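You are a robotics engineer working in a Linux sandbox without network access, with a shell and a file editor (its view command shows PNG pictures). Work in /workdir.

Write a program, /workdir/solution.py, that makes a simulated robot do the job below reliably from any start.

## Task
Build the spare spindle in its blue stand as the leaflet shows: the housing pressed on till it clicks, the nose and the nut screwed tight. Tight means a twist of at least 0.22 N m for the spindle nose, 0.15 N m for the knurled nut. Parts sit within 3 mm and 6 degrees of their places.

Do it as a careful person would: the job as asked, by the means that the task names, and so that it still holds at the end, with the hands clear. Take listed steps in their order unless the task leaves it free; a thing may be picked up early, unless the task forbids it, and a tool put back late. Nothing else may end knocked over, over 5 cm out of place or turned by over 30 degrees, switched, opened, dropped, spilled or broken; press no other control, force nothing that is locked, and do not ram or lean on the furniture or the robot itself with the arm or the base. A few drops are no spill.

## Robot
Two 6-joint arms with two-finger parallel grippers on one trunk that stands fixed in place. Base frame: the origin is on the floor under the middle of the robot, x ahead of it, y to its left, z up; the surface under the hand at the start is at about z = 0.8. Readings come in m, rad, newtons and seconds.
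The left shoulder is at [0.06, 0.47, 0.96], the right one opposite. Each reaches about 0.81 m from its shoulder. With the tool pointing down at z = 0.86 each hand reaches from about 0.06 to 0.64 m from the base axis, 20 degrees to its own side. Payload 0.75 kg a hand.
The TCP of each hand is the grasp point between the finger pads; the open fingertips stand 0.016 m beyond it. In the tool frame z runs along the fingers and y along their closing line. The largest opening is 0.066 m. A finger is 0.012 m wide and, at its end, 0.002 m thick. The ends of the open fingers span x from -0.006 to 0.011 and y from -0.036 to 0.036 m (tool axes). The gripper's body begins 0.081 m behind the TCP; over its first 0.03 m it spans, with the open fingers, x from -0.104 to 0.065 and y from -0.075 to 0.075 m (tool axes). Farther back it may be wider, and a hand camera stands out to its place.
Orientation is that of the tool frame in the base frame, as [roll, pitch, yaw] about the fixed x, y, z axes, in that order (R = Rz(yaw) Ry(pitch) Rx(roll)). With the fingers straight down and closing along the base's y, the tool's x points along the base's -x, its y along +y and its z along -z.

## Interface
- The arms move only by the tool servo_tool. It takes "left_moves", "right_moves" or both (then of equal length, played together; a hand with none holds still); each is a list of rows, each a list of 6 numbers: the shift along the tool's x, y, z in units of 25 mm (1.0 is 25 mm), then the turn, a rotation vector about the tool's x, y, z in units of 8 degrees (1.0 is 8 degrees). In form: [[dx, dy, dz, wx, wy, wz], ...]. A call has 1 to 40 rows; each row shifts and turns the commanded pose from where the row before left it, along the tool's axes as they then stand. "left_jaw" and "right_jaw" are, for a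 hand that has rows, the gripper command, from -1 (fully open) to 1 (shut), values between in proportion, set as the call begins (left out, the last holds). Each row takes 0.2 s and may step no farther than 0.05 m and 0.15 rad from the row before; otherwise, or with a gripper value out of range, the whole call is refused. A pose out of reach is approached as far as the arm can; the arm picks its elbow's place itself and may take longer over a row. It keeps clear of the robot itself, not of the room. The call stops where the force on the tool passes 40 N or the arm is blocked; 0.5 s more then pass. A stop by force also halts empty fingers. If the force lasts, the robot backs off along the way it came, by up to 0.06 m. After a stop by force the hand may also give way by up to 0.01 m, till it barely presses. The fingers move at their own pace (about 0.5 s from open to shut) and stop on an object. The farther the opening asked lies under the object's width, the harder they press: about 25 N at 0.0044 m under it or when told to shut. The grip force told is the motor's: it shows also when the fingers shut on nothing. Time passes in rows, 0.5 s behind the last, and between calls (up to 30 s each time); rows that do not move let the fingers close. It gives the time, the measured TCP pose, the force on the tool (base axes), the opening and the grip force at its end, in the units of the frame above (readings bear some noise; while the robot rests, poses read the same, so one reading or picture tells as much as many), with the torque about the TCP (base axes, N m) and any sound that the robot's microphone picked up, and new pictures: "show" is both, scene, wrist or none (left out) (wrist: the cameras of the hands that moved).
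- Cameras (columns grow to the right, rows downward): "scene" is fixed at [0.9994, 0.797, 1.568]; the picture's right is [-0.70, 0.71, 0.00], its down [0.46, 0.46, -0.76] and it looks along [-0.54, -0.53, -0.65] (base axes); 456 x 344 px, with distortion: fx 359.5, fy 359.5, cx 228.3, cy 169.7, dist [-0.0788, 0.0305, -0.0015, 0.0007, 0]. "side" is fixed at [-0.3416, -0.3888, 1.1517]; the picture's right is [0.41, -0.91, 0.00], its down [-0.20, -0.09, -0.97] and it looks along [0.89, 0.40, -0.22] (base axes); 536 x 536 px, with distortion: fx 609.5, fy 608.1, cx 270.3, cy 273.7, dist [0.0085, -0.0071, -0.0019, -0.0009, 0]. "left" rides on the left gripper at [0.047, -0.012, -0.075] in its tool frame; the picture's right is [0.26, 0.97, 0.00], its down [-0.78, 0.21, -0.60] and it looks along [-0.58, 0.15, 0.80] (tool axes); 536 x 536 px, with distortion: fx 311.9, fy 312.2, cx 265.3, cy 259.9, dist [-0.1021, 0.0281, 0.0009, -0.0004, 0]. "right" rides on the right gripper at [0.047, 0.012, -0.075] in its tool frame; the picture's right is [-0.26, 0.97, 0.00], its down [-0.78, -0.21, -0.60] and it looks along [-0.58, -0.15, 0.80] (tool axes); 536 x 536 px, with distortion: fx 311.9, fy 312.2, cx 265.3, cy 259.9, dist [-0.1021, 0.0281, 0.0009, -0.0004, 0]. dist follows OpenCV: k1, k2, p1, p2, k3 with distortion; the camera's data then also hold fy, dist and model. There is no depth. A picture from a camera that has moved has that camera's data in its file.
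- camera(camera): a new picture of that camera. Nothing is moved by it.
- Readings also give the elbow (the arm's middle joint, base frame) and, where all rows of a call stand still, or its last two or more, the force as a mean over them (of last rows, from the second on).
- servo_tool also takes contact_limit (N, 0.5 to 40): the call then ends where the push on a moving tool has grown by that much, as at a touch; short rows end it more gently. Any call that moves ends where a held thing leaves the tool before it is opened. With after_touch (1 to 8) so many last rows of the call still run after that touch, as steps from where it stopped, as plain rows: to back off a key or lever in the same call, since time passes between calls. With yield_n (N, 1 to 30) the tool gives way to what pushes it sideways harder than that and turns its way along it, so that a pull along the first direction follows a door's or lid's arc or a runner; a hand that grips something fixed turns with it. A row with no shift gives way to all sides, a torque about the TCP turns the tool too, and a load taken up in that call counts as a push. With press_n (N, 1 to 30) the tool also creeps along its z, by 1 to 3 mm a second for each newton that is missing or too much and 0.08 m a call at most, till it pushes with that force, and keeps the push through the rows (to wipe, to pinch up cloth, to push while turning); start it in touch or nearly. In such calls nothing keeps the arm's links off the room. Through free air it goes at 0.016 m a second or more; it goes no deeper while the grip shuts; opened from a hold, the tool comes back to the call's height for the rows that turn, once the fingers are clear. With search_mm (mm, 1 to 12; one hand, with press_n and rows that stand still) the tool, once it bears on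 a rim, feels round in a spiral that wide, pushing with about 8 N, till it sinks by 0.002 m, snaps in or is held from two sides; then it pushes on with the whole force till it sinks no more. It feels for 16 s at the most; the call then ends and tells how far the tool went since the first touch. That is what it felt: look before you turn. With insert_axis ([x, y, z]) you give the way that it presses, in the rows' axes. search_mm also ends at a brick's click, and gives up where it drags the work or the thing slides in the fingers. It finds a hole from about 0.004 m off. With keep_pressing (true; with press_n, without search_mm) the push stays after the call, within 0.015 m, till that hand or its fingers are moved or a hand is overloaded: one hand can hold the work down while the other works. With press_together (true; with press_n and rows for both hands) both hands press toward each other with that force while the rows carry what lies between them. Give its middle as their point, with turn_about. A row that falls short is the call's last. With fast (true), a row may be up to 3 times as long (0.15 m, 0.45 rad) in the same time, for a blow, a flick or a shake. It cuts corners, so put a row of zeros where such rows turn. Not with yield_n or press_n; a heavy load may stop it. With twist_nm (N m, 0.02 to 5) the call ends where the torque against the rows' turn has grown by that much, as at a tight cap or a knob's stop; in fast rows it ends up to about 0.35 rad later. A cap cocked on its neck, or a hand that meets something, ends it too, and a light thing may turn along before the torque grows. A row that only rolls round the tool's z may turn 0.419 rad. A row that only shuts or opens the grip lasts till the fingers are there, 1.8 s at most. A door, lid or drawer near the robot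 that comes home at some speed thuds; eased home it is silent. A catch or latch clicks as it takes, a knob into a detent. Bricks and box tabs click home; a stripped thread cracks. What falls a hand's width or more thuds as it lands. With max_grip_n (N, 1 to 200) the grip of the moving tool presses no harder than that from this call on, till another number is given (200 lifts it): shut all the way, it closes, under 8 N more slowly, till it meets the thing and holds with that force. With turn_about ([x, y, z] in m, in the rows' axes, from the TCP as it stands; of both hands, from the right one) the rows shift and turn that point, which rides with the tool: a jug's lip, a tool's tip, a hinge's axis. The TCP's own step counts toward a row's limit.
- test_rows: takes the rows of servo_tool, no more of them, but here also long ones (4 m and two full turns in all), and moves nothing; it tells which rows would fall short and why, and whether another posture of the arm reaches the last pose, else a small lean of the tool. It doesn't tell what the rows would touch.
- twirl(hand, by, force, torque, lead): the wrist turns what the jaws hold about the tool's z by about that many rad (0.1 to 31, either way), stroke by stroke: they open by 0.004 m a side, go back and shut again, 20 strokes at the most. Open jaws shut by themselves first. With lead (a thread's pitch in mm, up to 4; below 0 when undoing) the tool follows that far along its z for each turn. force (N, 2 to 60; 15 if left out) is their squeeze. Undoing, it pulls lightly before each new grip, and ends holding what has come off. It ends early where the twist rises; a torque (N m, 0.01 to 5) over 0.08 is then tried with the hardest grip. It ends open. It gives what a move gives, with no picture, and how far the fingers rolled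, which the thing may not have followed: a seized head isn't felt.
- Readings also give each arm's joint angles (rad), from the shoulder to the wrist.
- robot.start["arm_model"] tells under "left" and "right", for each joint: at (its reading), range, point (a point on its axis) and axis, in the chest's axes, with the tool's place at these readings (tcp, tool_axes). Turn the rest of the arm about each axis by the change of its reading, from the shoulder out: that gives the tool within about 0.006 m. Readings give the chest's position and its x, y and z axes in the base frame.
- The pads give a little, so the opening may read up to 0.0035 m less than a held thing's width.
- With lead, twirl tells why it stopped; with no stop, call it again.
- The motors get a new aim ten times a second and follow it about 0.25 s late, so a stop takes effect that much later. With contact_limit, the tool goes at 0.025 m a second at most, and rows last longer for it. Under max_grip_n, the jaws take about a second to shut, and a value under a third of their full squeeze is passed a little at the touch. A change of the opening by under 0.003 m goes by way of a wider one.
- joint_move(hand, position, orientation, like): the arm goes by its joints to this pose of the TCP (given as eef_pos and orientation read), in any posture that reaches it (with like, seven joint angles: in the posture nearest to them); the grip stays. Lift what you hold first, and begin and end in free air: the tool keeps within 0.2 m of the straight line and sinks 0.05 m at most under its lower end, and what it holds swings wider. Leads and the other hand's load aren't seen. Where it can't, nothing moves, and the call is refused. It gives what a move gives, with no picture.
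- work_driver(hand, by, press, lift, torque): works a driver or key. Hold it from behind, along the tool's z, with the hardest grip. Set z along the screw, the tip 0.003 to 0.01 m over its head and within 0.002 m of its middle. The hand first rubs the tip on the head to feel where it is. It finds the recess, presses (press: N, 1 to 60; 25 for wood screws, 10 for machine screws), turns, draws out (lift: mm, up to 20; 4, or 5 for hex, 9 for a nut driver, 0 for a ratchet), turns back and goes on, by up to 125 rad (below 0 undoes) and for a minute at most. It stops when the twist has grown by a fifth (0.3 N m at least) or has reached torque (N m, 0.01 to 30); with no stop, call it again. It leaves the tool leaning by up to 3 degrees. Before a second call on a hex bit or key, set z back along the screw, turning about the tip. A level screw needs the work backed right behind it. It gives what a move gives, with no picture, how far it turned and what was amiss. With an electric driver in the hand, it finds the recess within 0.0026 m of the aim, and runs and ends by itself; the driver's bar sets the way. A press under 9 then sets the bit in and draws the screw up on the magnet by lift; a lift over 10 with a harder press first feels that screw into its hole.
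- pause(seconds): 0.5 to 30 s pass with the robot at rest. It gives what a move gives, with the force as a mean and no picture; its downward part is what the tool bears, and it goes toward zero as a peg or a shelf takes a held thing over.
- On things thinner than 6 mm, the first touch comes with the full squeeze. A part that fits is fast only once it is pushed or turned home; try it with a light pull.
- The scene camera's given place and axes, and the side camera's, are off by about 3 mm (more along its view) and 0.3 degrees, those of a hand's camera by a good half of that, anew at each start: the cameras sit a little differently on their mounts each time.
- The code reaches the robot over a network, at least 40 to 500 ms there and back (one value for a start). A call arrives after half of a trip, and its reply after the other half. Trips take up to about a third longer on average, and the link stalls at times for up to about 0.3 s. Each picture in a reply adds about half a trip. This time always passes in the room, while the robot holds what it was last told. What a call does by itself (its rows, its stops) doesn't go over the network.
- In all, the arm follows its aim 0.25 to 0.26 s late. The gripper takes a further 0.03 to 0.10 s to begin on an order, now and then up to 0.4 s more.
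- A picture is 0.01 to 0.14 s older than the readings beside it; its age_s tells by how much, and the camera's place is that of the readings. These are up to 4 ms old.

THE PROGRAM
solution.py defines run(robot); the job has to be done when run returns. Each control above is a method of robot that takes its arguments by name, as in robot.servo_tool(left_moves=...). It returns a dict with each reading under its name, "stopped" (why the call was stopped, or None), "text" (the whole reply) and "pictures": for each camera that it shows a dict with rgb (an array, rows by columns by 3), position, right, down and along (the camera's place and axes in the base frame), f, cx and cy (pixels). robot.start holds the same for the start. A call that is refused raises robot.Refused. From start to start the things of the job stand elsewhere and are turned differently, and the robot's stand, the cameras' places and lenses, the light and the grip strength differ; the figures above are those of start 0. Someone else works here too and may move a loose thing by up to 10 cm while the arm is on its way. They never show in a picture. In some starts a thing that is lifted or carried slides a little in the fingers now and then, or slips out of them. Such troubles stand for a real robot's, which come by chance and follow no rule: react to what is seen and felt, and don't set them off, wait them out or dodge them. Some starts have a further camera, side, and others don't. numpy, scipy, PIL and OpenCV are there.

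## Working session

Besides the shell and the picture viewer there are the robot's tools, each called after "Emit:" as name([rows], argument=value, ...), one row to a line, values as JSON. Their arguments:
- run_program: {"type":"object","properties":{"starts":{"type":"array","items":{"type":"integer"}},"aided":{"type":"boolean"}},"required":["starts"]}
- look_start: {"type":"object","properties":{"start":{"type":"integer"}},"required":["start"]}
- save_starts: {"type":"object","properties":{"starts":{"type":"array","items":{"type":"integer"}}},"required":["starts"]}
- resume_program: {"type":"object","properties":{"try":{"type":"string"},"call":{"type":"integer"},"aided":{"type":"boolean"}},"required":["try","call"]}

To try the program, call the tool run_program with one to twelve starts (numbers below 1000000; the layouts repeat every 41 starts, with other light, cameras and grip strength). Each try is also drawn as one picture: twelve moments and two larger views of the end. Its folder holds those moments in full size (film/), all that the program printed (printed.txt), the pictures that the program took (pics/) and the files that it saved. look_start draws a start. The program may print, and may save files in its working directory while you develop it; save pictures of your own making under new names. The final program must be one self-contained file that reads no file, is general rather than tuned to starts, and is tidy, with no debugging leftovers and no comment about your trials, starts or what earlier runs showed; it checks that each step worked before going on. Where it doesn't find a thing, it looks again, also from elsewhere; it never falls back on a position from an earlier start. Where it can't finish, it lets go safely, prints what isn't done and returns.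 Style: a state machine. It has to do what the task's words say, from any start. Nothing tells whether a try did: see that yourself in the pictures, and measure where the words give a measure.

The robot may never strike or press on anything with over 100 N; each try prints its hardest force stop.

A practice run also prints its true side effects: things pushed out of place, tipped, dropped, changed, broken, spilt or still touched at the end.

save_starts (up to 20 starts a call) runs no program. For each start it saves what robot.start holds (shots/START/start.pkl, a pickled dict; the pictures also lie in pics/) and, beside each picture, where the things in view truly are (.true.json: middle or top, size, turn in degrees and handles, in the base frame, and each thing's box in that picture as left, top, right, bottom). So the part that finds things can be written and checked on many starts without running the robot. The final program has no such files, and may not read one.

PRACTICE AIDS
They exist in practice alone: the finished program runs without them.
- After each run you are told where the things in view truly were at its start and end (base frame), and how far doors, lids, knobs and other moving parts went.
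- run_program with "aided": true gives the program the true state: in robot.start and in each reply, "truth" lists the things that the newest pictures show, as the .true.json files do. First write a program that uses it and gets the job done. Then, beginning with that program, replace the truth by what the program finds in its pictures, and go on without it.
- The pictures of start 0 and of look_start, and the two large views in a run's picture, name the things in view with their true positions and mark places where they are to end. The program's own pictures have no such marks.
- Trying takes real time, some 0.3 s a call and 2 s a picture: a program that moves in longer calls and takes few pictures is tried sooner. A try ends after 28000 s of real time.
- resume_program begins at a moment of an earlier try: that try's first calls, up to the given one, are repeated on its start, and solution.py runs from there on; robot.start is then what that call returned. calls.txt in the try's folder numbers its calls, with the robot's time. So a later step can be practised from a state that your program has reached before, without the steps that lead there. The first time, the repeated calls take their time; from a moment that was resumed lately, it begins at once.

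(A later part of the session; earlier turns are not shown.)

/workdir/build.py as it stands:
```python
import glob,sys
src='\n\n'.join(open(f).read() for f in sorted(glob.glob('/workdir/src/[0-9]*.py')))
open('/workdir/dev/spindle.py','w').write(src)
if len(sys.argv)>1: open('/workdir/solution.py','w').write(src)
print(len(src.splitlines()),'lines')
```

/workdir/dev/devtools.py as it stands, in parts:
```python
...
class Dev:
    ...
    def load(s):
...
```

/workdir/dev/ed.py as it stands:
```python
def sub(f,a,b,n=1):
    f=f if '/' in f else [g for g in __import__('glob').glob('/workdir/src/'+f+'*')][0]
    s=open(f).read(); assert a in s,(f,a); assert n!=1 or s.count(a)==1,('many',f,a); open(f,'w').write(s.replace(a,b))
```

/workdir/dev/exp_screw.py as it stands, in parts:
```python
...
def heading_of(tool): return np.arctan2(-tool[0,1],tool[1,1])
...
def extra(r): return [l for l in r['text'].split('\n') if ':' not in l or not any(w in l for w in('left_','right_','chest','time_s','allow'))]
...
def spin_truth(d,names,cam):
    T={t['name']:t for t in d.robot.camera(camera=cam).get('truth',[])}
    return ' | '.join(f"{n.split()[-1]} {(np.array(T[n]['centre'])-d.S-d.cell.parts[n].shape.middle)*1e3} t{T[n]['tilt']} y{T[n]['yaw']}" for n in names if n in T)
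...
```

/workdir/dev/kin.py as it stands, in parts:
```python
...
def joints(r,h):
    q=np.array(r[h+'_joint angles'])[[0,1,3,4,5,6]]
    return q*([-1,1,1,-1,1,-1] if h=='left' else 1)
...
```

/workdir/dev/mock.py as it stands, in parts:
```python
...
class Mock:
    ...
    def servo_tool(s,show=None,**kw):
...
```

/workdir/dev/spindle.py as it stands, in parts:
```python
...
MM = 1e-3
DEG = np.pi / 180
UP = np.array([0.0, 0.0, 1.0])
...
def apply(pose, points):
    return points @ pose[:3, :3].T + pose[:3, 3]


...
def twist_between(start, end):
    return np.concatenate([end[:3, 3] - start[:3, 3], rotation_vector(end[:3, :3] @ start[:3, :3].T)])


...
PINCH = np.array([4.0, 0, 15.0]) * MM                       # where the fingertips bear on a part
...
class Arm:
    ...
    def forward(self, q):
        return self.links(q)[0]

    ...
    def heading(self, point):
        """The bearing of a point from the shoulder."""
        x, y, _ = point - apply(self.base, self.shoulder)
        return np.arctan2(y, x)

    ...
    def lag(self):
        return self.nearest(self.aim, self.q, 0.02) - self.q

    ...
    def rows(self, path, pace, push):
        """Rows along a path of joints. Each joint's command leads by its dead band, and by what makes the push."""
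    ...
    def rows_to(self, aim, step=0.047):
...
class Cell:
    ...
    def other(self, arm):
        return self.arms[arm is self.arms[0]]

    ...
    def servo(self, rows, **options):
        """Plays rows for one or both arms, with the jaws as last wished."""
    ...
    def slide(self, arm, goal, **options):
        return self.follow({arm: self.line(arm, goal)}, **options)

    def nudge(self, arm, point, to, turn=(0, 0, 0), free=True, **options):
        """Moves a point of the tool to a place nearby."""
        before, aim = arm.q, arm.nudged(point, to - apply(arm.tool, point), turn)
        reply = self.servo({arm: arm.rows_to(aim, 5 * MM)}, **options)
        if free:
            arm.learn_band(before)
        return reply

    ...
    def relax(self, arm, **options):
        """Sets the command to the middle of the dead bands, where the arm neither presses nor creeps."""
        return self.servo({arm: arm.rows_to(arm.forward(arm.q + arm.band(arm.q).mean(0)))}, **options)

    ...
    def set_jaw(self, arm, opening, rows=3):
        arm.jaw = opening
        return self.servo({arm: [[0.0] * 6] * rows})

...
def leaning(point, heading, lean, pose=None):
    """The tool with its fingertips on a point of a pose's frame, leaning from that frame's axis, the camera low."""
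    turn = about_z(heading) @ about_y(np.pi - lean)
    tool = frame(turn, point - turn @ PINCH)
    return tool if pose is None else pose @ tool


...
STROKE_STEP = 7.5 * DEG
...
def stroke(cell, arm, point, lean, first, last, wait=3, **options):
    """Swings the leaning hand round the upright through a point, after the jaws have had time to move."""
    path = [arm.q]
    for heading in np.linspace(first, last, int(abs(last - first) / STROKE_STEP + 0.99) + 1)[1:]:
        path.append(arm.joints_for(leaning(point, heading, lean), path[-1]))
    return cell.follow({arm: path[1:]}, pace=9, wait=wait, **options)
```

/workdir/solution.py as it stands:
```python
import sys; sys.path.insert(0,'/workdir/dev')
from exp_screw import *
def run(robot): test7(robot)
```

```bash
cd /workdir; ls runs | tail -1; cat runs/036_start7/notes.txt | sed 's/  */ /g' | cut -c1-230
```

```text
036_start7
[629] holder -100.5 pinch [ -0.84 -3.35 160.73] F [-0.7 1.2 0.2] T [-0.02 0.06 -0.01] roll -0.05 lag5 -0.067 open 30.2 grip 0.1 hT -0.01 [] 1386.5
[631] holder -100.6 pinch [ 1.75 -1.75 161.47] F [-0.7 -0.2 0. ] T [-0.02 0.03 -0.04] roll -0.016 lag5 -0.059 open 30.2 grip 0.0 hT -0.04 [] 1388.2
[632] there 109.0 pinch [ -0.02 2.44 192.53] F [4.7 4.2 0.3] T [-0.02 0.06 0.03] roll -0.003 lag5 0.055 open 37.4 grip 0.1 hT -0.06 [] 1392.3
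[633] holder -100.6 pinch [ 1.36 -2.25 161.89] F [0.4 0.7 0. ] T [-0.04 -0.04 0.02] roll 0.044 lag5 -0.043 open 14.1 grip 33.4 hT 0.02 [] 1393.3
[634] nut [ 2. -2. 175.7] t1 y95.0 | rotor [ 1. -1. 29.] t1 y158.0 | housing [ 0. -1. 45.5] t1 y-147.0
[635] turn 72.7 pinch [ -0.66 0.8 193.05] F [5.7 6.3 4.5] T [0. 0.14 0.07] roll -0.014 lag5 0.095 open 23.9 grip 12.9 hT -0.05 [] 1396.9
[636] turn 35.5 pinch [ 2.24 -0.66 192.79] F [-2.4 -5.2 4.6] T [0.1 0.04 0.12] roll -0.067 lag5 0.038 open 23.5 grip 16.0 hT -0.05 [] 1398.6
[637] nut [ 0. -3. 175.7] t1 y37.0 | rotor [ 0. -2. 29.] t1 y158.0 | housing [ 0. -1. 45.5] t0 y-148.0
[638] back 108.5 pinch [ -0.02 -1.44 182.95] F [-5.6 -5.3 -1.8] T [ 0.01 -0.08 -0.07] roll 0.037 lag5 -0.072 open 37.5 grip 0.0 hT -0.04 [] 1402.3
[639] turn 73.2 pinch [ -0.51 1.35 183.12] F [ 5.6 6.9 -0.5] T [-0.02 0.01 0.04] roll -0.036 lag5 0.135 open 23.3 grip 14.3 hT -0.03 [] 1405.6
[640] turn 36.1 pinch [ 0.93 -0.93 183.45] F [-1.9 -6.5 -2.8] T [ 0.14 -0.07 0.05] roll -0.014 lag5 0.114 open 23.4 grip 13.4 hT -0.04 [] 1407.4
[641] nut [ 0. -2. 175.7] t1 y1.0 | rotor [ 0. -2. 29.] t1 y159.0 | housing [ 0. -1. 45.5] t0 y-147.0
[642] back 109.0 pinch [ -0.85 -0.05 187.02] F [-5.5 -5.4 -2.2] T [ 0.04 -0.09 -0.04] roll 0.0 lag5 -0.067 open 37.3 grip 0.0 hT -0.04 [] 1411.1
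[643] turn 73.3 pinch [ -0.91 1.69 187.35] F [4.9 8.6 1.5] T [-0.1 0.03 0.12] roll -0.111 lag5 0.132 open 23.5 grip 15.0 hT -0.09 [] 1414.4
[644] turn 36.3 pinch [ 1.82 -0.34 187.17] F [-1.3 -5.5 0.5] T [0.2 0.03 0.15] roll -0.063 lag5 0.104 open 23.2 grip 14.5 hT -0.04 [] 1416.2
[645] nut [ -1. -3. 175.7] t1 y-39.0 | rotor [-1. -2. 29.] t1 y158.0 | housing [ 0. -1. 45.5] t1 y-147.0
[646] back 108.9 pinch [ 1.37 -0.4 187.1 ] F [-5.9 -6. -2.5] T [ 0.06 -0.06 -0.03] roll -0.002 lag5 -0.035 open 37.3 grip 0.0 hT -0.03 [] 1419.8
[647] turn 73.1 pinch [ -0.87 1.22 187.08] F [7. 7.4 0.8] T [-0.05 0.14 0.01] roll 0.035 lag5 0.139 open 23.9 grip 16.5 hT -0.02 [] 1423.0
[648] turn 36.1 pinch [ 1.73 -0.35 187.13] F [-1.9 -4.6 -3.7] T [ 0.16 -0.06 0.03] roll 0.014 lag5 0.117 open 23.2 grip 14.5 hT 0.01 [] 1424.8
[649] nut [ -1. -3. 175.7] t1 y-77.0 | rotor [ 0. -2. 29.] t1 y158.0 | housing [ 0. -1. 45.5] t1 y-148.0
[650] back 109.2 pinch [ -0.52 -0.25 188.44] F [-5.1 -5. -1.7] T [-0.03 -0.08 -0.03] roll 0.005 lag5 -0.039 open 37.3 grip 0.0 hT -0.02 [] 1428.5
[651] turn 72.8 pinch [ -0.44 1.03 187.99] F [5.6 5.8 2.1] T [-0.03 0.27 0.07] roll 0.028 lag5 0.077 open 23.4 grip 18.0 hT 0.01 [] 1432.1
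[652] turn 36.1 pinch [ 1.53 -0.32 187.97] F [-2.7 -6.8 -2.5] T [0.1 0.07 0.13] roll -0.072 lag5 0.124 open 23.4 grip 18.2 hT -0.06 [] 1433.8
[653] nut [ 0. -2. 174.7] t0 y-144.0 | rotor [ 0. -1. 29.] t1 y158.0 | housing [ 0. -1. 45.5] t0 y-148.0
[654] back 108.8 pinch [ 0.14 0.84 186.91] F [-4.8 -5.3 -2.4] T [ 0. -0.07 -0.02] roll -0.005 lag5 -0.084 open 37.3 grip 0.1 hT 0.01 [] 1437.5
[655] turn 73.1 pinch [ -0.81 0.6 187.16] F [5.9 6.2 1.3] T [0.11 0.14 0.11] roll -0.041 lag5 0.092 open 23.0 grip 32.5 hT -0.02 [] 1440.3
[656] turn 36.0 pinch [ 0.41 -0.68 187.09] F [-3.4 -5.9 -3.9] T [0.13 0.04 0.08] roll -0.022 lag5 0.063 open 23.0 grip 33.2 hT -0.02 [] 1442.1
[657] nut [ 0. -2. 174.7] t1 y145.0 | rotor [ 0. -1. 29.] t1 y158.0 | housing [ 0. -1. 45.5] t0 y-148.0
[658] back 109.2 pinch [ 0.39 -0.58 187.4 ] F [-4.6 -5.3 -2.6] T [ 0.04 -0.08 -0.04] roll 0.003 lag5 0.008 open 37.3 grip 0.2 hT -0.01 [] 1445.7
[659] CHECKPOINT ready call 659 time 1446.9 real 248 cpu 5
[660] dry 35.8 pinch [ -1.52 1.08 189.18] F [-3.8 -6.1 -1. ] T [ 0.1 -0.01 0.03] roll 0.004 lag5 0.026 open 37.3 grip 0.1 hT -0.04 [] 1449.8
[662] undo 38.2 pinch [ 0.38 -0.59 189.04] F [4.1 6.5 1.6] T [ 0.02 0.01 -0.04] roll 0.046 lag5 -0.146 open 23.0 grip 33.2 hT 0.04 [] 1451.7
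[663] nut [ 1. -1. 174.7] t0 y147.0 | rotor [ 0. -1. 29.] t0 y158.0 | housing [ 0. -1. 45.5] t0 y-148.0
[664] undo 41.5 pinch [ -0.01 -0.47 189.11] F [3.4 4.3 2.6] T [ 0.03 0.05 -0.02] roll 0.04 lag5 -0.087 open 23.0 grip 33.2 hT -0.01 [] 1452.8
[665] undo 44.5 pinch [ -0.1 -0.37 189.13] F [2.9 5.3 1.8] T [-0.06 0.1 -0.03] roll 0.035 lag5 -0.096 open 23.0 grip 32.8 hT -0.02 [] 1453.6
[666] undo 47.6 pinch [ -0.11 -0.28 189.15] F [ 2.6 4.6 -0.8] T [-0.01 0.03 -0.01] roll 0.014 lag5 -0.069 open 23.0 grip 32.7 hT -0.03 [] 1454.5
[667] nut [ 1. -1. 174.7] t0 y157.0 | rotor [ 1. -1. 29.] t0 y158.0 | housing [ 0. -1. 45.5] t0 y-148.0
[668] undo 50.5 pinch [ 0.02 -0.15 189.01] F [ 2.2 4.5 -0.7] T [ 0.07 -0.1 -0.1 ] roll 0.082 lag5 -0.11 open 23.0 grip 33.1 hT 0.02 [] 1455.6
[669] undo 53.2 pinch [ -0.18 -0.15 189.29] F [-3.7 -4. -0.5] T [ 0.15 -0.05 -0.11] roll 0.124 lag5 -0.181 open 23.0 grip 33.3 hT 0.05 [] 1456.5
[670] undo 56.5 pinch [ -0.36 -0.06 189.29] F [-1.9 -1.2 3.9] T [-0.06 0.18 -0.04] roll 0.079 lag5 -0.121 open 23.0 grip 33.4 hT -0.02 [] 1457.3
[671] nut [ 1. -1. 174.7] t0 y165.0 | rotor [ 1. -1. 29.] t0 y158.0 | housing [ 0. -1. 45.5] t0 y-148.0
```

```bash
cd /workdir/dev; python - <<'E'
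from ed import sub
sub('50','''    def rows(self, path, pace, push):
        """Rows along a path of joints. Each joint's command leads by its dead band, and by what makes the push."""''','''    def rows(self, path, pace, push):
        """Rows along a path of joints. Each joint's command leads by its dead band, and by what makes the push.

        The pace is a share of the longest plain row; over 1 the rows have to be played as fast ones.
        """''')
sub('50','rows += self.rows_to(self.forward(last + share * (goal - last) + lead))','rows += self.rows_to(self.forward(last + share * (goal - last) + lead), pace=max(1, pace))')
sub('50','''def rows_to(self, aim, step=0.047):
        twist = twist_between(self.aim, aim)
        count = 1 + int(max(np.linalg.norm(twist[:3]) / step, np.linalg.norm(twist[3:]) / 0.148))''','''def rows_to(self, aim, step=0.047, pace=1):
        twist = twist_between(self.aim, aim)
        count = 1 + int(max(np.linalg.norm(twist[:3]) / step, np.linalg.norm(twist[3:]) / 0.148) / pace)''')
sub('60','''        reply = self.servo(rows, **options)
        if free and not''','''        reply = self.servo(rows, **options, **({"fast": True} if pace > 1 else {}))
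        if free and not''')
sub('80','''def stroke(cell, arm, point, lean, first, last, wait=3, **options):''','''def stroke(cell, arm, point, lean, first, last, wait=3, pace=1, **options):''')
sub('80','int(abs(last - first) / STROKE_STEP + 0.99) + 1)','int(abs(last - first) / (STROKE_STEP * pace) + 0.99) + 1)')
sub('80','pace=9, wait','pace=pace, wait')
E
cat >> exp_screw.py <<'E'
def test8(robot):
    d=Dev(robot); st=d.load(); c=d.cell; arm=turner=c.arms[1]; part=c.parts['knurled nut']; holder=c.other(arm)
    names=['knurled nut','rotor']
    def rep(w,a=arm): d.p(w,round(heading_of(a.tool)/DEG,1),'pinch',apply(a.tool,PINCH)*1e3,'F',a.force,'T',a.torque,'roll',round(a.torque@a.forward(a.q)[:3,2],3),'lag5',round(a.lag()[5]*10.4,3),'open',round(a.opening*1e3,1),'hT',holder.torque,round(apply(holder.tool,PINCH)[2]*1e3,1),extra(d.robot.last),d.robot.last['time_s'])
    c.set_jaw(holder,0.03,1); c.nudge(holder,PINCH,np.array([0,-0.003,0.1605])); holder.jaw=0; c.relax(holder); rep('holder',holder)
    point=UP*0.187; lean=25*DEG; mid=arm.heading(UP); first=mid+60*DEG; last=mid-22*DEG
    c.slide(arm,leaning(point,first,lean),pace=0.6); rep('there')
    for k in range(12):
        turner.jaw=0
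        stroke(c,turner,point,lean,first,last,2,pace=1 if k%2 else 2,free=False,max_grip_n=200); rep('turn')
        d.p(spin_truth(d,names,turner.side))
        turner.jaw=part.width+16*MM; stroke(c,turner,point,lean,last,first,1,pace=2.5); rep('back')
    turner.jaw=part.width+12*MM; stroke(c,turner,point,lean,first,last,0); rep('dry'); c.set_jaw(turner,0,1); h=last
    for k in range(6):
        stroke(c,turner,point,lean,h,h+3*DEG,0,free=False); h+=3*DEG; rep('undo')
        if k%2: d.p(spin_truth(d,names,turner.side))
E
cd ..; python build.py; sed -i 's/test7/test8/' solution.py
```

```text
1229 lines
```

Emit:
resume_program(try="034_start7", call=628, aided=true)

```text
start 7: the program ran to its end; ended at 1540 s after 51 calls; force stops 0; side effects: sp rotor is still touched; sp ring is still touched; sp nut is still touched; picture: runs/037_start7/film.png
truly, at the start (base frame, m): rear cover middle [0.283, 0.266, 0.823], turned 98.0 degrees; small bearing middle [0.376, 0.225, 0.816], turned -14.0 degrees; rotor middle [0.475, 0.215, 0.89], turned -90.0 degrees; cooling fan middle [0.273, 0.09, 0.815], turned -75.0 degrees; large bearing middle [0.393, -0.133, 0.816], turned -151.0 degrees; dust ring middle [0.314, -0.127, 0.814], turned -127.0 degrees; brass collet middle [0.412, -0.181, 0.819], turned 104.0 degrees; long trimming burr middle [0.485, -0.23, 0.835], turned -90.0 degrees; motor housing middle [0.448, 0.094, 0.847], turned 39.0 degrees; spindle nose middle [0.46, -0.135, 0.828], turned -90.0 degrees; knurled nut middle [0.448, -0.282, 0.821], turned 179.0 degrees; spindle build stand middle [0.395, -0.01, 0.826], turned -90.0 degrees; spindle kit board middle [0.4, -0.01, 0.82], turned -90.0 degrees; toggle clamp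 lever middle [0.629, -0.097, 0.917], turned to -0.0 degrees (shut 0.0, open 62.0); carbon offcut middle [0.715, -0.279, 0.911], turned -90.0 degrees; toggle clamp arm middle [0.768, -0.097, 0.916], turned to 0.0 degrees (shut -1.0, open 100.0)
truly, at the end (base frame, m): rear cover middle [0.395, -0.01, 0.848], turned -50.0 degrees; rotor middle [0.395, -0.01, 0.917], turned -86.0 degrees; dust ring middle [0.395, -0.01, 0.961], turned -119.0 degrees; brass collet middle [0.395, -0.01, 0.994], turned -103.0 degrees; long trimming burr middle [0.394, -0.01, 1.01], turned 71.0 degrees; motor housing middle [0.395, -0.01, 0.893], turned -146.0 degrees; spindle nose middle [0.395, -0.01, 0.938], turned 134.0 degrees; knurled nut middle [0.395, -0.01, 0.995], turned -22.0 degrees; spindle build stand middle [0.395, -0.011, 0.826], turned -90.0 degrees; spindle kit board middle [0.4, -0.01, 0.82], turned -90.0 degrees; toggle clamp lever middle [0.629, -0.097, 0.917], turned to -0.0 degrees (shut 0.0, open 62.0); black router burr middle [0.69, 0.181, 0.85], turned 0.0 degrees; collet nut middle [0.69, 0.208, 0.85], turned 0.0 degrees; toggle clamp arm middle [0.768, -0.097, 0.916], turned to 0.0 degrees (shut -1.0, open 100.0); carbon offcut middle [0.715, -0.279, 0.911], turned -90.0 degrees; carbon helmet shell middle [0.827, -0.088, 0.981], turned -90.0 degrees
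truly, parts that move: toggle clamp lever turns from 0 (shut) to 62 (open) degrees: -0 at the start, -0 to -0 on the way, -0 at the end; toggle clamp arm turns from -1 (shut) to 100 (open) degrees: 0 at the start, 0 to 0 on the way, 0 at the end
resuming /workdir/ckpt/7_1385.1.pkl 1385.3 ready
```

```bash
cd /workdir; ls runs | tail -1; cat runs/037_start7/notes.txt | sed 's/  */ /g' | cut -c1-230
```

```text
037_start7
[631] holder -100.6 pinch [ 0.94 -2.26 160.45] F [ 0.5 -1.6 0.4] T [-0.04 -0.02 0.01] roll 0.027 lag5 -0.062 open 14.0 hT [-0.04 -0.02 0.01] 160.4 [] 1388.8
[632] there 114.1 pinch [ -0.96 0.62 193.11] F [8. 6.9 2.2] T [-0.04 0.1 0.08] roll -0.033 lag5 0.075 open 37.4 hT [-0.1 -0.03 0.01] 160.4 [] 1392.8
[633] turn 31.9 pinch [ 2.15 0.16 192.71] F [-3. -6.5 5. ] T [-0.08 -0.05 0.04] roll -0.075 lag5 0.116 open 23.9 hT [ 0.1 0.02 -0.03] 160.3 [] 1397.8
[634] nut [ 1. -1. 175.7] t1 y11.0 | rotor [ 1. -1. 29.] t1 y158.0
[635] back 113.7 pinch [ 0.82 -1.02 182.61] F [-4.8 -5.9 -0.8] T [-0.01 -0.07 -0.04] roll 0.016 lag5 -0.01 open 41.0 hT [ 0.08 -0.06 -0.04] 160.4 [] 1402.3
[636] turn 31.8 pinch [ 0.34 -0.58 182.46] F [-3.5 -7.2 -4.3] T [0.15 0.06 0.05] roll 0.016 lag5 0.083 open 23.2 hT [-0.04 0.02 -0.04] 160.4 [] 1410.6
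[637] nut [ 1. 0. 175.7] t1 y-75.0 | rotor [ 0. -1. 29.] t1 y158.0
[638] back 113.8 pinch [ 0.15 -0.21 185.5 ] F [-6.2 -5.1 -1.8] T [-0.01 -0.09 -0.08] roll 0.046 lag5 -0.018 open 41.2 hT [ 0.02 -0.05 -0.06] 160.1 [] 1415.0
[639] turn 31.9 pinch [ 0.66 -0.19 185.66] F [-4.5 -7.7 -1.4] T [ 0.17 -0.03 0.05] roll 0.008 lag5 0.109 open 23.8 hT [-0.09 0.09 -0.05] 160.1 [] 1420.0
[640] nut [ 2. 0. 174.7] t1 y-157.0 | rotor [ 1. 0. 29.] t1 y158.0
[641] back 113.8 pinch [ -0.31 0.35 186.74] F [-6.2 -6.3 -3.4] T [ 0.05 -0.11 -0.07] roll 0.02 lag5 -0.057 open 42.0 hT [ 0.06 -0.02 -0.01] 160.1 [] 1424.5
[642] turn 32.0 pinch [ 0.81 0.04 186.88] F [-2.6 -7. -2. ] T [0.06 0.07 0.05] roll -0.012 lag5 0.073 open 23.9 hT [ 0.07 -0.06 0.02] 160.1 [] 1432.8
[643] nut [ 1. 0. 174.7] t1 y117.0 | rotor [ 0. -1. 29.] t1 y158.0
[644] back 113.9 pinch [ -0.19 -0.91 187.6 ] F [-6.1 -5.8 -3.1] T [ 0.05 -0.07 -0.08] roll 0.042 lag5 -0.049 open 40.8 hT [ 0. -0.01 -0.04] 160.1 [] 1437.2
[645] turn 32.7 pinch [ 0.77 0.06 187.76] F [-3.4 -5.8 0. ] T [-0.15 0.1 0.2 ] roll -0.219 lag5 0.211 open 23.2 hT [ 0.03 0.16 -0.12] 160.3 [] 1442.2
[646] nut [ 2. 1. 174.7] t1 y34.0 | rotor [ 1. 0. 29.] t1 y158.0
[647] back 113.8 pinch [ 0.08 0.08 186.56] F [-6.1 -6. -1.7] T [ 0.03 -0.06 -0.05] roll 0.021 lag5 0.005 open 41.3 hT [ 0.03 0.01 -0.01] 159.9 [] 1446.6
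[648] turn 32.4 pinch [ 1. 0.62 186.09] F [-3.8 -7.9 -1.5] T [ 0.14 -0.05 0.33] roll -0.263 lag5 0.196 open 23.2 hT [ 0.11 0.12 -0.18] 159.8 [] 1454.9
[649] nut [ 1. 0. 174.7] t1 y-40.0 | rotor [ 1. 0. 29.] t1 y158.0
[650] back 113.9 pinch [ -0.22 0. 186.4 ] F [-4.9 -5.1 -2.7] T [ 0.04 -0.05 -0.01] roll -0.015 lag5 0.003 open 41.2 hT [-0.01 0.01 -0.03] 159.8 [] 1459.2
[651] turn 32.3 pinch [ 1.81 1.48 186.85] F [-4.5 -9.4 0.3] T [0.11 0.08 0.29] roll -0.214 lag5 0.185 open 23.4 hT [ 0.03 0.14 -0.08] 159.6 [] 1464.3
[652] nut [ 2. 1. 173.7] t1 y-111.0 | rotor [ 1. 0. 29.] t1 y158.0
[653] back 114.1 pinch [ -0.02 0.13 187.73] F [-5.6 -6. -3. ] T [-0.01 -0.04 -0.06] roll 0.044 lag5 -0.005 open 41.3 hT [-0.01 -0.01 -0.03] 159.6 [] 1468.7
[654] turn 32.4 pinch [ 1.04 1.58 187.84] F [-2.5 -7.8 -2. ] T [ 0.15 -0.02 0.26] roll -0.189 lag5 0.171 open 23.0 hT [ 0.03 0.01 -0.17] 159.3 [] 1477.1
[655] nut [ 1. 1. 173.7] t1 y180.0 | rotor [ 0. 0. 29.] t1 y113.0
[656] back 114.0 pinch [ -0.01 -0.63 186.59] F [-4.9 -3.9 -1.3] T [-0.01 -0.01 -0.01] roll 0.008 lag5 0.0 open 41.2 hT [-0.02 0.02 -0.05] 159.3 [] 1481.5
[657] turn 31.9 pinch [ 1.84 0.05 185.8 ] F [-2. -6.3 -4.4] T [0.15 0.03 0.15] roll -0.079 lag5 0.094 open 22.9 hT [ 0.01 -0.05 -0.1 ] 159.3 [] 1486.7
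[658] nut [ -1. -2. 173.7] t1 y140.0 | rotor [ 0. -1. 29.] t1 y74.0
[659] back 113.7 pinch [ -0.09 -0.17 186.73] F [-6.8 -6.2 -2.1] T [ 0.02 -0.06 -0.06] roll 0.032 lag5 -0.0 open 41.2 hT [-0.05 0. -0.09] 159.4 [] 1491.1
[660] turn 32.6 pinch [ 1.41 2.33 187.8 ] F [-2.8 -7.1 -1.3] T [ 0.11 -0.12 0.33] roll -0.286 lag5 0.239 open 23.5 hT [-0.01 0.06 -0.22] 159.4 [] 1499.3
[661] nut [ 0. 1. 173.7] t1 y72.0 | rotor [ 0. 0. 29.] t1 y8.0
[662] back 114.1 pinch [ -0.3 0.08 187.46] F [-6.1 -5.7 -2. ] T [ 0.04 -0.03 0. ] roll -0.017 lag5 0.017 open 41.0 hT [-0.01 -0.02 -0.02] 159.4 [] 1503.7
[663] turn 32.9 pinch [ 1.32 2.85 187.55] F [-4.6 -7.3 -2.1] T [0.06 0.03 0.34] roll -0.286 lag5 0.299 open 23.2 hT [-0.04 0.16 -0.23] 159.1 [] 1508.7
[664] nut [ 2. 2. 173.7] t1 y34.0 | rotor [ 1. 1. 29.] t1 y-29.0
[665] back 114.1 pinch [ 0.21 0.47 187.09] F [-5. -6.5 -3.5] T [ 0.02 -0.06 -0.05] roll 0.023 lag5 0.012 open 41.3 hT [ 0.04 0.01 -0.04] 159.1 [] 1513.1
[666] turn 32.2 pinch [ 1.09 1.69 187.14] F [-2.5 -7.5 -2.3] T [ 0.02 -0.04 0.24] roll -0.22 lag5 0.124 open 23.9 hT [-0.02 -0.04 -0.19] 159.1 [] 1521.4
[667] nut [ 1. 1. 173.7] t0 y-29.0 | rotor [ 0. 0. 29.] t1 y-91.0
[668] back 113.9 pinch [ -0.08 0.36 186.55] F [-6.3 -6.6 -2.4] T [ 0.02 -0.1 -0.01] roll -0.027 lag5 -0.001 open 40.9 hT [ 0. 0. -0.08] 159.1 [] 1525.8
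[669] dry 31.8 pinch [ 0.66 3.42 187.92] F [-3.6 -5.4 -2.3] T [0.06 0. 0.06] roll -0.034 lag5 0.068 open 36.8 hT [-0.01 -0.03 -0.02] 159.1 [] 1533.5
[671] undo 34.5 pinch [ 0.43 1.18 187.92] F [4. 9.3 2.5] T [-0.1 -0.04 -0.1 ] roll 0.048 lag5 -0.07 open 23.9 hT [ 0.09 -0.14 -0.03] 159.3 [] 1535.4
[672] undo 37.7 pinch [ -0.01 0.88 187.97] F [3.8 6.8 1.5] T [-0.07 -0.08 -0.07] roll 0.023 lag5 -0.017 open 23.9 hT [ 0.05 -0.11 -0.05] 159.3 [] 1536.2
[673] nut [ 0. 0. 173.7] t0 y-28.0 | rotor [ 0. 0. 29.] t0 y-91.0
[674] undo 40.7 pinch [ 0.04 0.96 187.88] F [3.1 7.5 3. ] T [-0.15 -0.02 -0.07] roll 0.012 lag5 -0.029 open 23.3 hT [ 0. -0.07 0.02] 159.3 [] 1537.3
[675] undo 42.9 pinch [ -0.34 0.81 187.91] F [4.6 9.2 2.6] T [-0.11 0.02 -0.17] roll 0.127 lag5 -0.216 open 22.9 hT [ 0.05 -0.11 0.12] 159.3 [] 1538.2
[676] nut [ 0. 0. 173.7] t0 y-28.0 | rotor [ 0. 0. 29.] t0 y-90.0
[677] undo 46.0 pinch [ -0.85 0.48 187.69] F [3.8 8.5 3. ] T [-0.06 0.02 -0.21] roll 0.181 lag5 -0.213 open 22.9 hT [ 0.02 -0.1 0.14] 159.3 [] 1539.3
[678] undo 48.9 pinch [ -0.74 0.69 187.82] F [1.8 5.5 1.9] T [ 0.01 0.08 -0.23] roll 0.237 lag5 -0.215 open 22.9 hT [ 0.03 -0.06 0.15] 159.3 [] 1540.2
[679] nut [ 0. 0. 173.7] t0 y-22.0 | rotor [ 0. 0. 29.] t0 y-86.0
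```

```bash
cd /workdir; rm -f v/a.png; ls runs/037_start7/film | tail -3; python - <<'E'
import cv2,numpy as np,glob
f=sorted(glob.glob('/workdir/runs/037_start7/pics/*right.png')); g=sorted(glob.glob('/workdir/runs/036_start7/pics/*left.png')); print(len(f),g)
ims=[cv2.imread(x) for x in (f[0],f[-1],g[0])]
a=np.hstack([cv2.resize(((i[y:y+220,160:380]/255.)**0.6*255).astype(np.uint8)[::-1,::-1],None,fx=2.6,fy=2.6,interpolation=cv2.INTER_CUBIC) for i,y in zip(ims,(70,70,90))]); cv2.imwrite('/workdir/v/a.png',a)
E
```

```text
09_1536s.png
10_1540s.png
11_1540s.png
15 ['/workdir/runs/036_start7/pics/712_left.png']
```

View /workdir/v/a.png

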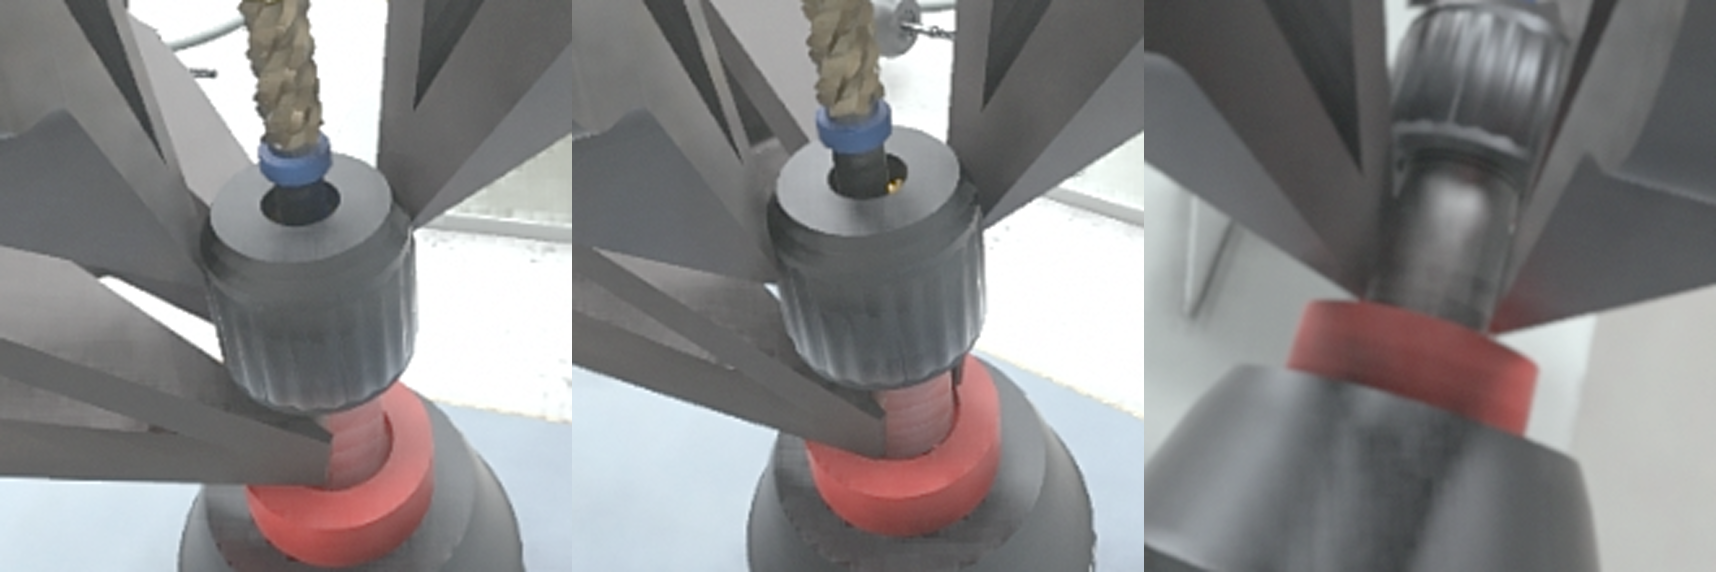

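```bash
cd /workdir; python - <<'E'
import sys,glob; sys.path.insert(0,'/workdir/dev')
from logw import load
for f in sorted(glob.glob('/workdir/runs/*/log.pkl')):
    if 'start7' in f and '022' not in f: continue
    L=load(f,False); g=[(e['r'].get(s+'_grip_force',0),e['r'].get(s+'_gripper_width')) for e in L for s in('left','right') if 'left_grip_force' in e['r']]
    print(f.split('/')[-2],max(g),sorted(g)[-len(g)//10])
E
cat > solution.py <<'E'
def run(robot):
    z=[[0.]*6]*4
    r=robot.servo_tool(left_moves=z,right_moves=z,left_jaw=1,right_jaw=1)
    print(r['left_grip_force'],r['right_grip_force'],r['left_gripper_width'])
E
```

```text
006_start1 (0.2, 0.066) (0.1, 0.066)
007_start1 (0.2, 0.066) (0.1, 0.066)
008_start0 (20.3, 0.0001) (19.9, 0.0)
008_start13 (21.1, 0.0003) (20.8, 0.0)
008_start3 (19.4, 0.0) (19.2, 0.0)
009_start0 (0.2, 0.0661) (0.1, 0.0661)
009_start3 (0.2, 0.066) (0.1, 0.066)
010_start0 (0.2, 0.0661) (0.1, 0.0661)
011_start1 (0.2, 0.066) (0.1, 0.066)
012_start1 (25.5, 0.0509) (25.0, 0.0509)
013_start1 (0.2, 0.066) (0.1, 0.066)
014_start1 (0.3, 0.066) (0.1, 0.066)
015_start0 (0.1, 0.0661) (0.1, 0.0661)
016_start0 (25.2, 0.0513) (24.7, 0.0513)
017_start0 (0.1, 0.0658) (0.1, 0.0658)
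018_start0 (0.1, 0.0658) (0.1, 0.0658)
019_start0 (25.7, 0.0283) (25.0, 0.0516)
020_start0 (0.3, 0.0661) (0.1, 0.0661)
022_start7 (33.7, 0.051) (33.2, 0.0285)
```

Emit:
run_program(starts=[0,7,12,23])

```text
start 0: the program ran to its end; ended at 2 s after 1 calls; force stops 0; side effects: none; picture: runs/038_start0/film.png
truly, at the start (base frame, m): rear cover middle [0.349, 0.209, 0.823], turned -38.0 degrees; small bearing middle [0.26, -0.135, 0.811], turned -45.0 degrees; rotor middle [0.475, 0.215, 0.89], turned -90.0 degrees; cooling fan middle [0.248, 0.063, 0.805], turned 162.0 degrees; large bearing middle [0.347, -0.319, 0.806], turned 153.0 degrees; dust ring middle [0.425, -0.192, 0.814], turned 3.0 degrees; brass collet middle [0.311, -0.212, 0.819], turned 135.0 degrees; long trimming burr middle [0.485, -0.23, 0.835], turned -90.0 degrees; motor housing middle [0.355, 0.106, 0.847], turned 146.0 degrees; spindle nose middle [0.46, -0.135, 0.828], turned -90.0 degrees; knurled nut middle [0.371, -0.15, 0.821], turned -117.0 degrees; spindle build stand middle [0.395, -0.01, 0.826], turned -90.0 degrees; spindle kit board middle [0.4, -0.01, 0.82], turned -90.0 degrees; toggle clamp lever middle [0.629, -0.097, 0.917], turned to -0.0 degrees (shut 0.0, open 62.0)
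truly, at the end (base frame, m): rear cover middle [0.349, 0.209, 0.823], turned -38.0 degrees; small bearing middle [0.26, -0.135, 0.811], turned -45.0 degrees; rotor middle [0.475, 0.215, 0.89], turned -90.0 degrees; cooling fan middle [0.248, 0.063, 0.805], turned 162.0 degrees; large bearing middle [0.347, -0.319, 0.806], turned 153.0 degrees; dust ring middle [0.425, -0.192, 0.814], turned 3.0 degrees; brass collet middle [0.311, -0.212, 0.819], turned 135.0 degrees; long trimming burr middle [0.485, -0.23, 0.835], turned -90.0 degrees; motor housing middle [0.355, 0.106, 0.847], turned 146.0 degrees; spindle nose middle [0.46, -0.135, 0.828], turned -90.0 degrees; knurled nut middle [0.371, -0.15, 0.821], turned -117.0 degrees; spindle build stand middle [0.395, -0.01, 0.826], turned -90.0 degrees; spindle kit board middle [0.4, -0.01, 0.82], turned -90.0 degrees; toggle clamp lever middle [0.629, -0.097, 0.917], turned to -0.0 degrees (shut 0.0, open 62.0)
truly, parts that move: toggle clamp lever turns from 0 (shut) to 62 (open) degrees: -0 at the start, -0 to -0 on the way, -0 at the end
19.9 17.7 0.0001

start 7: the program ran to its end; ended at 2 s after 1 calls; force stops 0; side effects: none; picture: runs/038_start7/film.png
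truly, at the start (base frame, m): rear cover middle [0.283, 0.266, 0.823], turned 98.0 degrees; small bearing middle [0.376, 0.225, 0.816], turned -14.0 degrees; rotor middle [0.475, 0.215, 0.89], turned -90.0 degrees; cooling fan middle [0.273, 0.09, 0.815], turned -75.0 degrees; large bearing middle [0.393, -0.133, 0.816], turned -151.0 degrees; dust ring middle [0.314, -0.127, 0.814], turned -127.0 degrees; brass collet middle [0.412, -0.181, 0.819], turned 104.0 degrees; long trimming burr middle [0.485, -0.23, 0.835], turned -90.0 degrees; motor housing middle [0.448, 0.094, 0.847], turned 39.0 degrees; spindle nose middle [0.46, -0.135, 0.828], turned -90.0 degrees; knurled nut middle [0.448, -0.282, 0.821], turned 179.0 degrees; spindle build stand middle [0.395, -0.01, 0.826], turned -90.0 degrees; spindle kit board middle [0.4, -0.01, 0.82], turned -90.0 degrees; toggle clamp lever middle [0.629, -0.097, 0.917], turned to -0.0 degrees (shut 0.0, open 62.0); carbon offcut middle [0.715, -0.279, 0.911], turned -90.0 degrees; toggle clamp arm middle [0.768, -0.097, 0.916], turned to 0.0 degrees (shut -1.0, open 100.0)
truly, at the end (base frame, m): rear cover middle [0.283, 0.266, 0.823], turned 98.0 degrees; small bearing middle [0.376, 0.225, 0.816], turned -14.0 degrees; rotor middle [0.475, 0.215, 0.89], turned -90.0 degrees; cooling fan middle [0.273, 0.09, 0.815], turned -75.0 degrees; large bearing middle [0.393, -0.133, 0.816], turned -151.0 degrees; dust ring middle [0.314, -0.127, 0.814], turned -127.0 degrees; brass collet middle [0.412, -0.181, 0.819], turned 104.0 degrees; long trimming burr middle [0.485, -0.23, 0.835], turned -90.0 degrees; motor housing middle [0.448, 0.094, 0.847], turned 39.0 degrees; spindle nose middle [0.46, -0.135, 0.828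], turned -90.0 degrees; knurled nut middle [0.448, -0.282, 0.821], turned 179.0 degrees; spindle build stand middle [0.395, -0.01, 0.826], turned -90.0 degrees; spindle kit board middle [0.4, -0.01, 0.82], turned -90.0 degrees; toggle clamp lever middle [0.629, -0.097, 0.917], turned to -0.0 degrees (shut 0.0, open 62.0); carbon offcut middle [0.715, -0.279, 0.911], turned -90.0 degrees; spindle leaflet middle [0.39, 0.535, 0.933], turned -87.0 degrees
truly, parts that move: toggle clamp lever turns from 0 (shut) to 62 (open) degrees: -0 at the start, -0 to -0 on the way, -0 at the end; toggle clamp arm turns from -1 (shut) to 100 (open) degrees: 0 at the start, 0 to 0 on the way, 0 at the end
23.0 23.4 0.0

start 12: the program ran to its end; ended at 2 s after 1 calls; force stops 0; side effects: none; picture: runs/038_start12/film.png
truly, at the start (base frame, m): rear cover middle [0.283, 0.098, 0.823], turned 38.0 degrees; small bearing middle [0.37, 0.177, 0.816], turned -113.0 degrees; rotor middle [0.475, 0.215, 0.89], turned -90.0 degrees; cooling fan middle [0.452, 0.137, 0.815], turned -25.0 degrees; large bearing middle [0.261, 0.021, 0.813], turned -128.0 degrees; dust ring middle [0.305, -0.162, 0.814], turned 93.0 degrees; brass collet middle [0.333, -0.303, 0.809], turned -55.0 degrees; long trimming burr middle [0.485, -0.23, 0.835], turned -90.0 degrees; motor housing middle [0.476, -0.14, 0.847], turned 65.0 degrees; spindle nose middle [0.386, -0.155, 0.828], turned -127.0 degrees; knurled nut middle [0.248, -0.221, 0.811], turned 150.0 degrees; spindle build stand middle [0.395, -0.01, 0.826], turned -90.0 degrees; spindle kit board middle [0.4, -0.01, 0.82], turned -90.0 degrees; toggle clamp lever middle [0.629, -0.097, 0.917], turned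 to -0.0 degrees (shut 0.0, open 62.0); carbon offcut middle [0.715, -0.279, 0.911], turned -90.0 degrees
truly, at the end (base frame, m): rear cover middle [0.283, 0.098, 0.823], turned 38.0 degrees; small bearing middle [0.37, 0.177, 0.816], turned -113.0 degrees; rotor middle [0.475, 0.215, 0.89], turned -90.0 degrees; cooling fan middle [0.452, 0.137, 0.815], turned -25.0 degrees; large bearing middle [0.261, 0.021, 0.813], turned -128.0 degrees; dust ring middle [0.305, -0.162, 0.814], turned 93.0 degrees; brass collet middle [0.333, -0.303, 0.809], turned -55.0 degrees; long trimming burr middle [0.485, -0.23, 0.835], turned -90.0 degrees; motor housing middle [0.476, -0.14, 0.847], turned 65.0 degrees; spindle nose middle [0.386, -0.155, 0.828], turned -127.0 degrees; knurled nut middle [0.248, -0.221, 0.811], turned 150.0 degrees; spindle build stand middle [0.395, -0.01, 0.826], turned -90.0 degrees; spindle kit board middle [0.4, -0.01, 0.82], turned -90.0 degrees; toggle clamp lever middle [0.629, -0.097, 0.917], turned to -0.0 degrees (shut 0.0, open 62.0); carbon offcut middle [0.715, -0.279, 0.911], turned -90.0 degrees
truly, parts that move: toggle clamp lever turns from 0 (shut) to 62 (open) degrees: -0 at the start, -0 to -0 on the way, -0 at the end
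18.2 17.2 0.0

start 23: the program ran to its end; ended at 2 s after 1 calls; force stops 0; side effects: none; picture: runs/038_start23/film.png
truly, at the start (base frame, m): rear cover middle [0.291, -0.08, 0.823], turned 14.0 degrees; small bearing middle [0.255, 0.095, 0.806], turned -147.0 degrees; rotor middle [0.475, 0.165, 0.89], turned -90.0 degrees; cooling fan middle [0.414, 0.158, 0.815], turned 71.0 degrees; large bearing middle [0.264, -0.293, 0.814], turned 63.0 degrees; dust ring middle [0.441, -0.337, 0.814], turned 33.0 degrees; brass collet middle [0.362, -0.332, 0.819], turned 93.0 degrees; long trimming burr middle [0.485, -0.28, 0.835], turned -90.0 degrees; motor housing middle [0.375, 0.091, 0.847], turned -100.0 degrees; spindle nose middle [0.421, -0.171, 0.828], turned 21.0 degrees; knurled nut middle [0.382, -0.298, 0.821], turned 94.0 degrees; spindle build stand middle [0.395, -0.06, 0.826], turned -90.0 degrees; spindle kit board middle [0.4, -0.06, 0.82], turned -90.0 degrees; toggle clamp lever middle [0.629, -0.147, 0.917], turned to -0.0 degrees (shut 0.0, open 62.0); carbon offcut middle [0.715, -0.329, 0.911], turned -90.0 degrees
truly, at the end (base frame, m): rear cover middle [0.291, -0.08, 0.823], turned 14.0 degrees; small bearing middle [0.255, 0.095, 0.806], turned -147.0 degrees; rotor middle [0.475, 0.165, 0.89], turned -90.0 degrees; cooling fan middle [0.414, 0.158, 0.815], turned 71.0 degrees; large bearing middle [0.264, -0.293, 0.814], turned 63.0 degrees; dust ring middle [0.441, -0.337, 0.814], turned 33.0 degrees; brass collet middle [0.362, -0.332, 0.819], turned 93.0 degrees; long trimming burr middle [0.485, -0.28, 0.835], turned -90.0 degrees; motor housing middle [0.375, 0.091, 0.847], turned -100.0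 degrees; spindle nose middle [0.421, -0.171, 0.828], turned 21.0 degrees; knurled nut middle [0.382, -0.298, 0.821], turned 94.0 degrees; spindle build stand middle [0.395, -0.06, 0.826], turned -90.0 degrees; spindle kit board middle [0.4, -0.06, 0.82], turned -90.0 degrees; toggle clamp lever middle [0.629, -0.147, 0.917], turned to -0.0 degrees (shut 0.0, open 62.0); carbon offcut middle [0.715, -0.329, 0.911], turned -90.0 degrees
truly, parts that move: toggle clamp lever turns from 0 (shut) to 62 (open) degrees: -0 at the start, -0 to -0 on the way, -0 at the end
20.2 20.3 0.0002
```

```bash
cd /workdir; rm -f v/a.png; python - <<'E'
import cv2,numpy as np,glob,pickle
rows=[]
for ss in ((0,3,13),(20,21,38)):
    ims=[]
    for s in ss:
        p=pickle.load(open(f'/workdir/shots/{s}/start.pkl','rb'))
        print(s,p['left_eef_pos'],p['right_eef_pos'],p['left_orientation'],p['chest position'] if 'chest position' in p else list(p))
        ims+= [cv2.resize(p['pictures'][h]['rgb'][...,::-1],(330,330),interpolation=cv2.INTER_AREA) for h in('left','right')]
    rows.append(np.hstack(ims))
cv2.imwrite('v/a.png',np.vstack(rows))
E
```

```text
0 [0.278, 0.0839, 1.0569] [0.301, -0.1857, 1.1013] [3.13, -0.005, -3.141] [0.0001, -0.0001, 0.9601]
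3 [0.3063, 0.1776, 1.1079] [0.3403, -0.0967, 1.0321] [3.136, -0.009, 3.14] [0.0, 0.0, 0.9601]
13 [0.3523, 0.0392, 1.0309] [0.3885, -0.3576, 1.0557] [3.128, -0.008, 3.14] [0.0001, -0.0001, 0.96]
20 [0.3219, 0.1477, 1.0334] [0.3343, -0.1162, 1.0538] [3.133, -0.007, 3.14] [-0.0001, -0.0001, 0.9599]
21 [0.3441, 0.0841, 1.0328] [0.3053, -0.1803, 1.1217] [3.133, -0.007, 3.14] [-0.0, 0.0, 0.9599]
38 [0.3502, 0.0532, 1.0315] [0.3119, -0.2788, 1.1478] [3.13, -0.007, 3.14] [0.0, 0.0, 0.9601]
```

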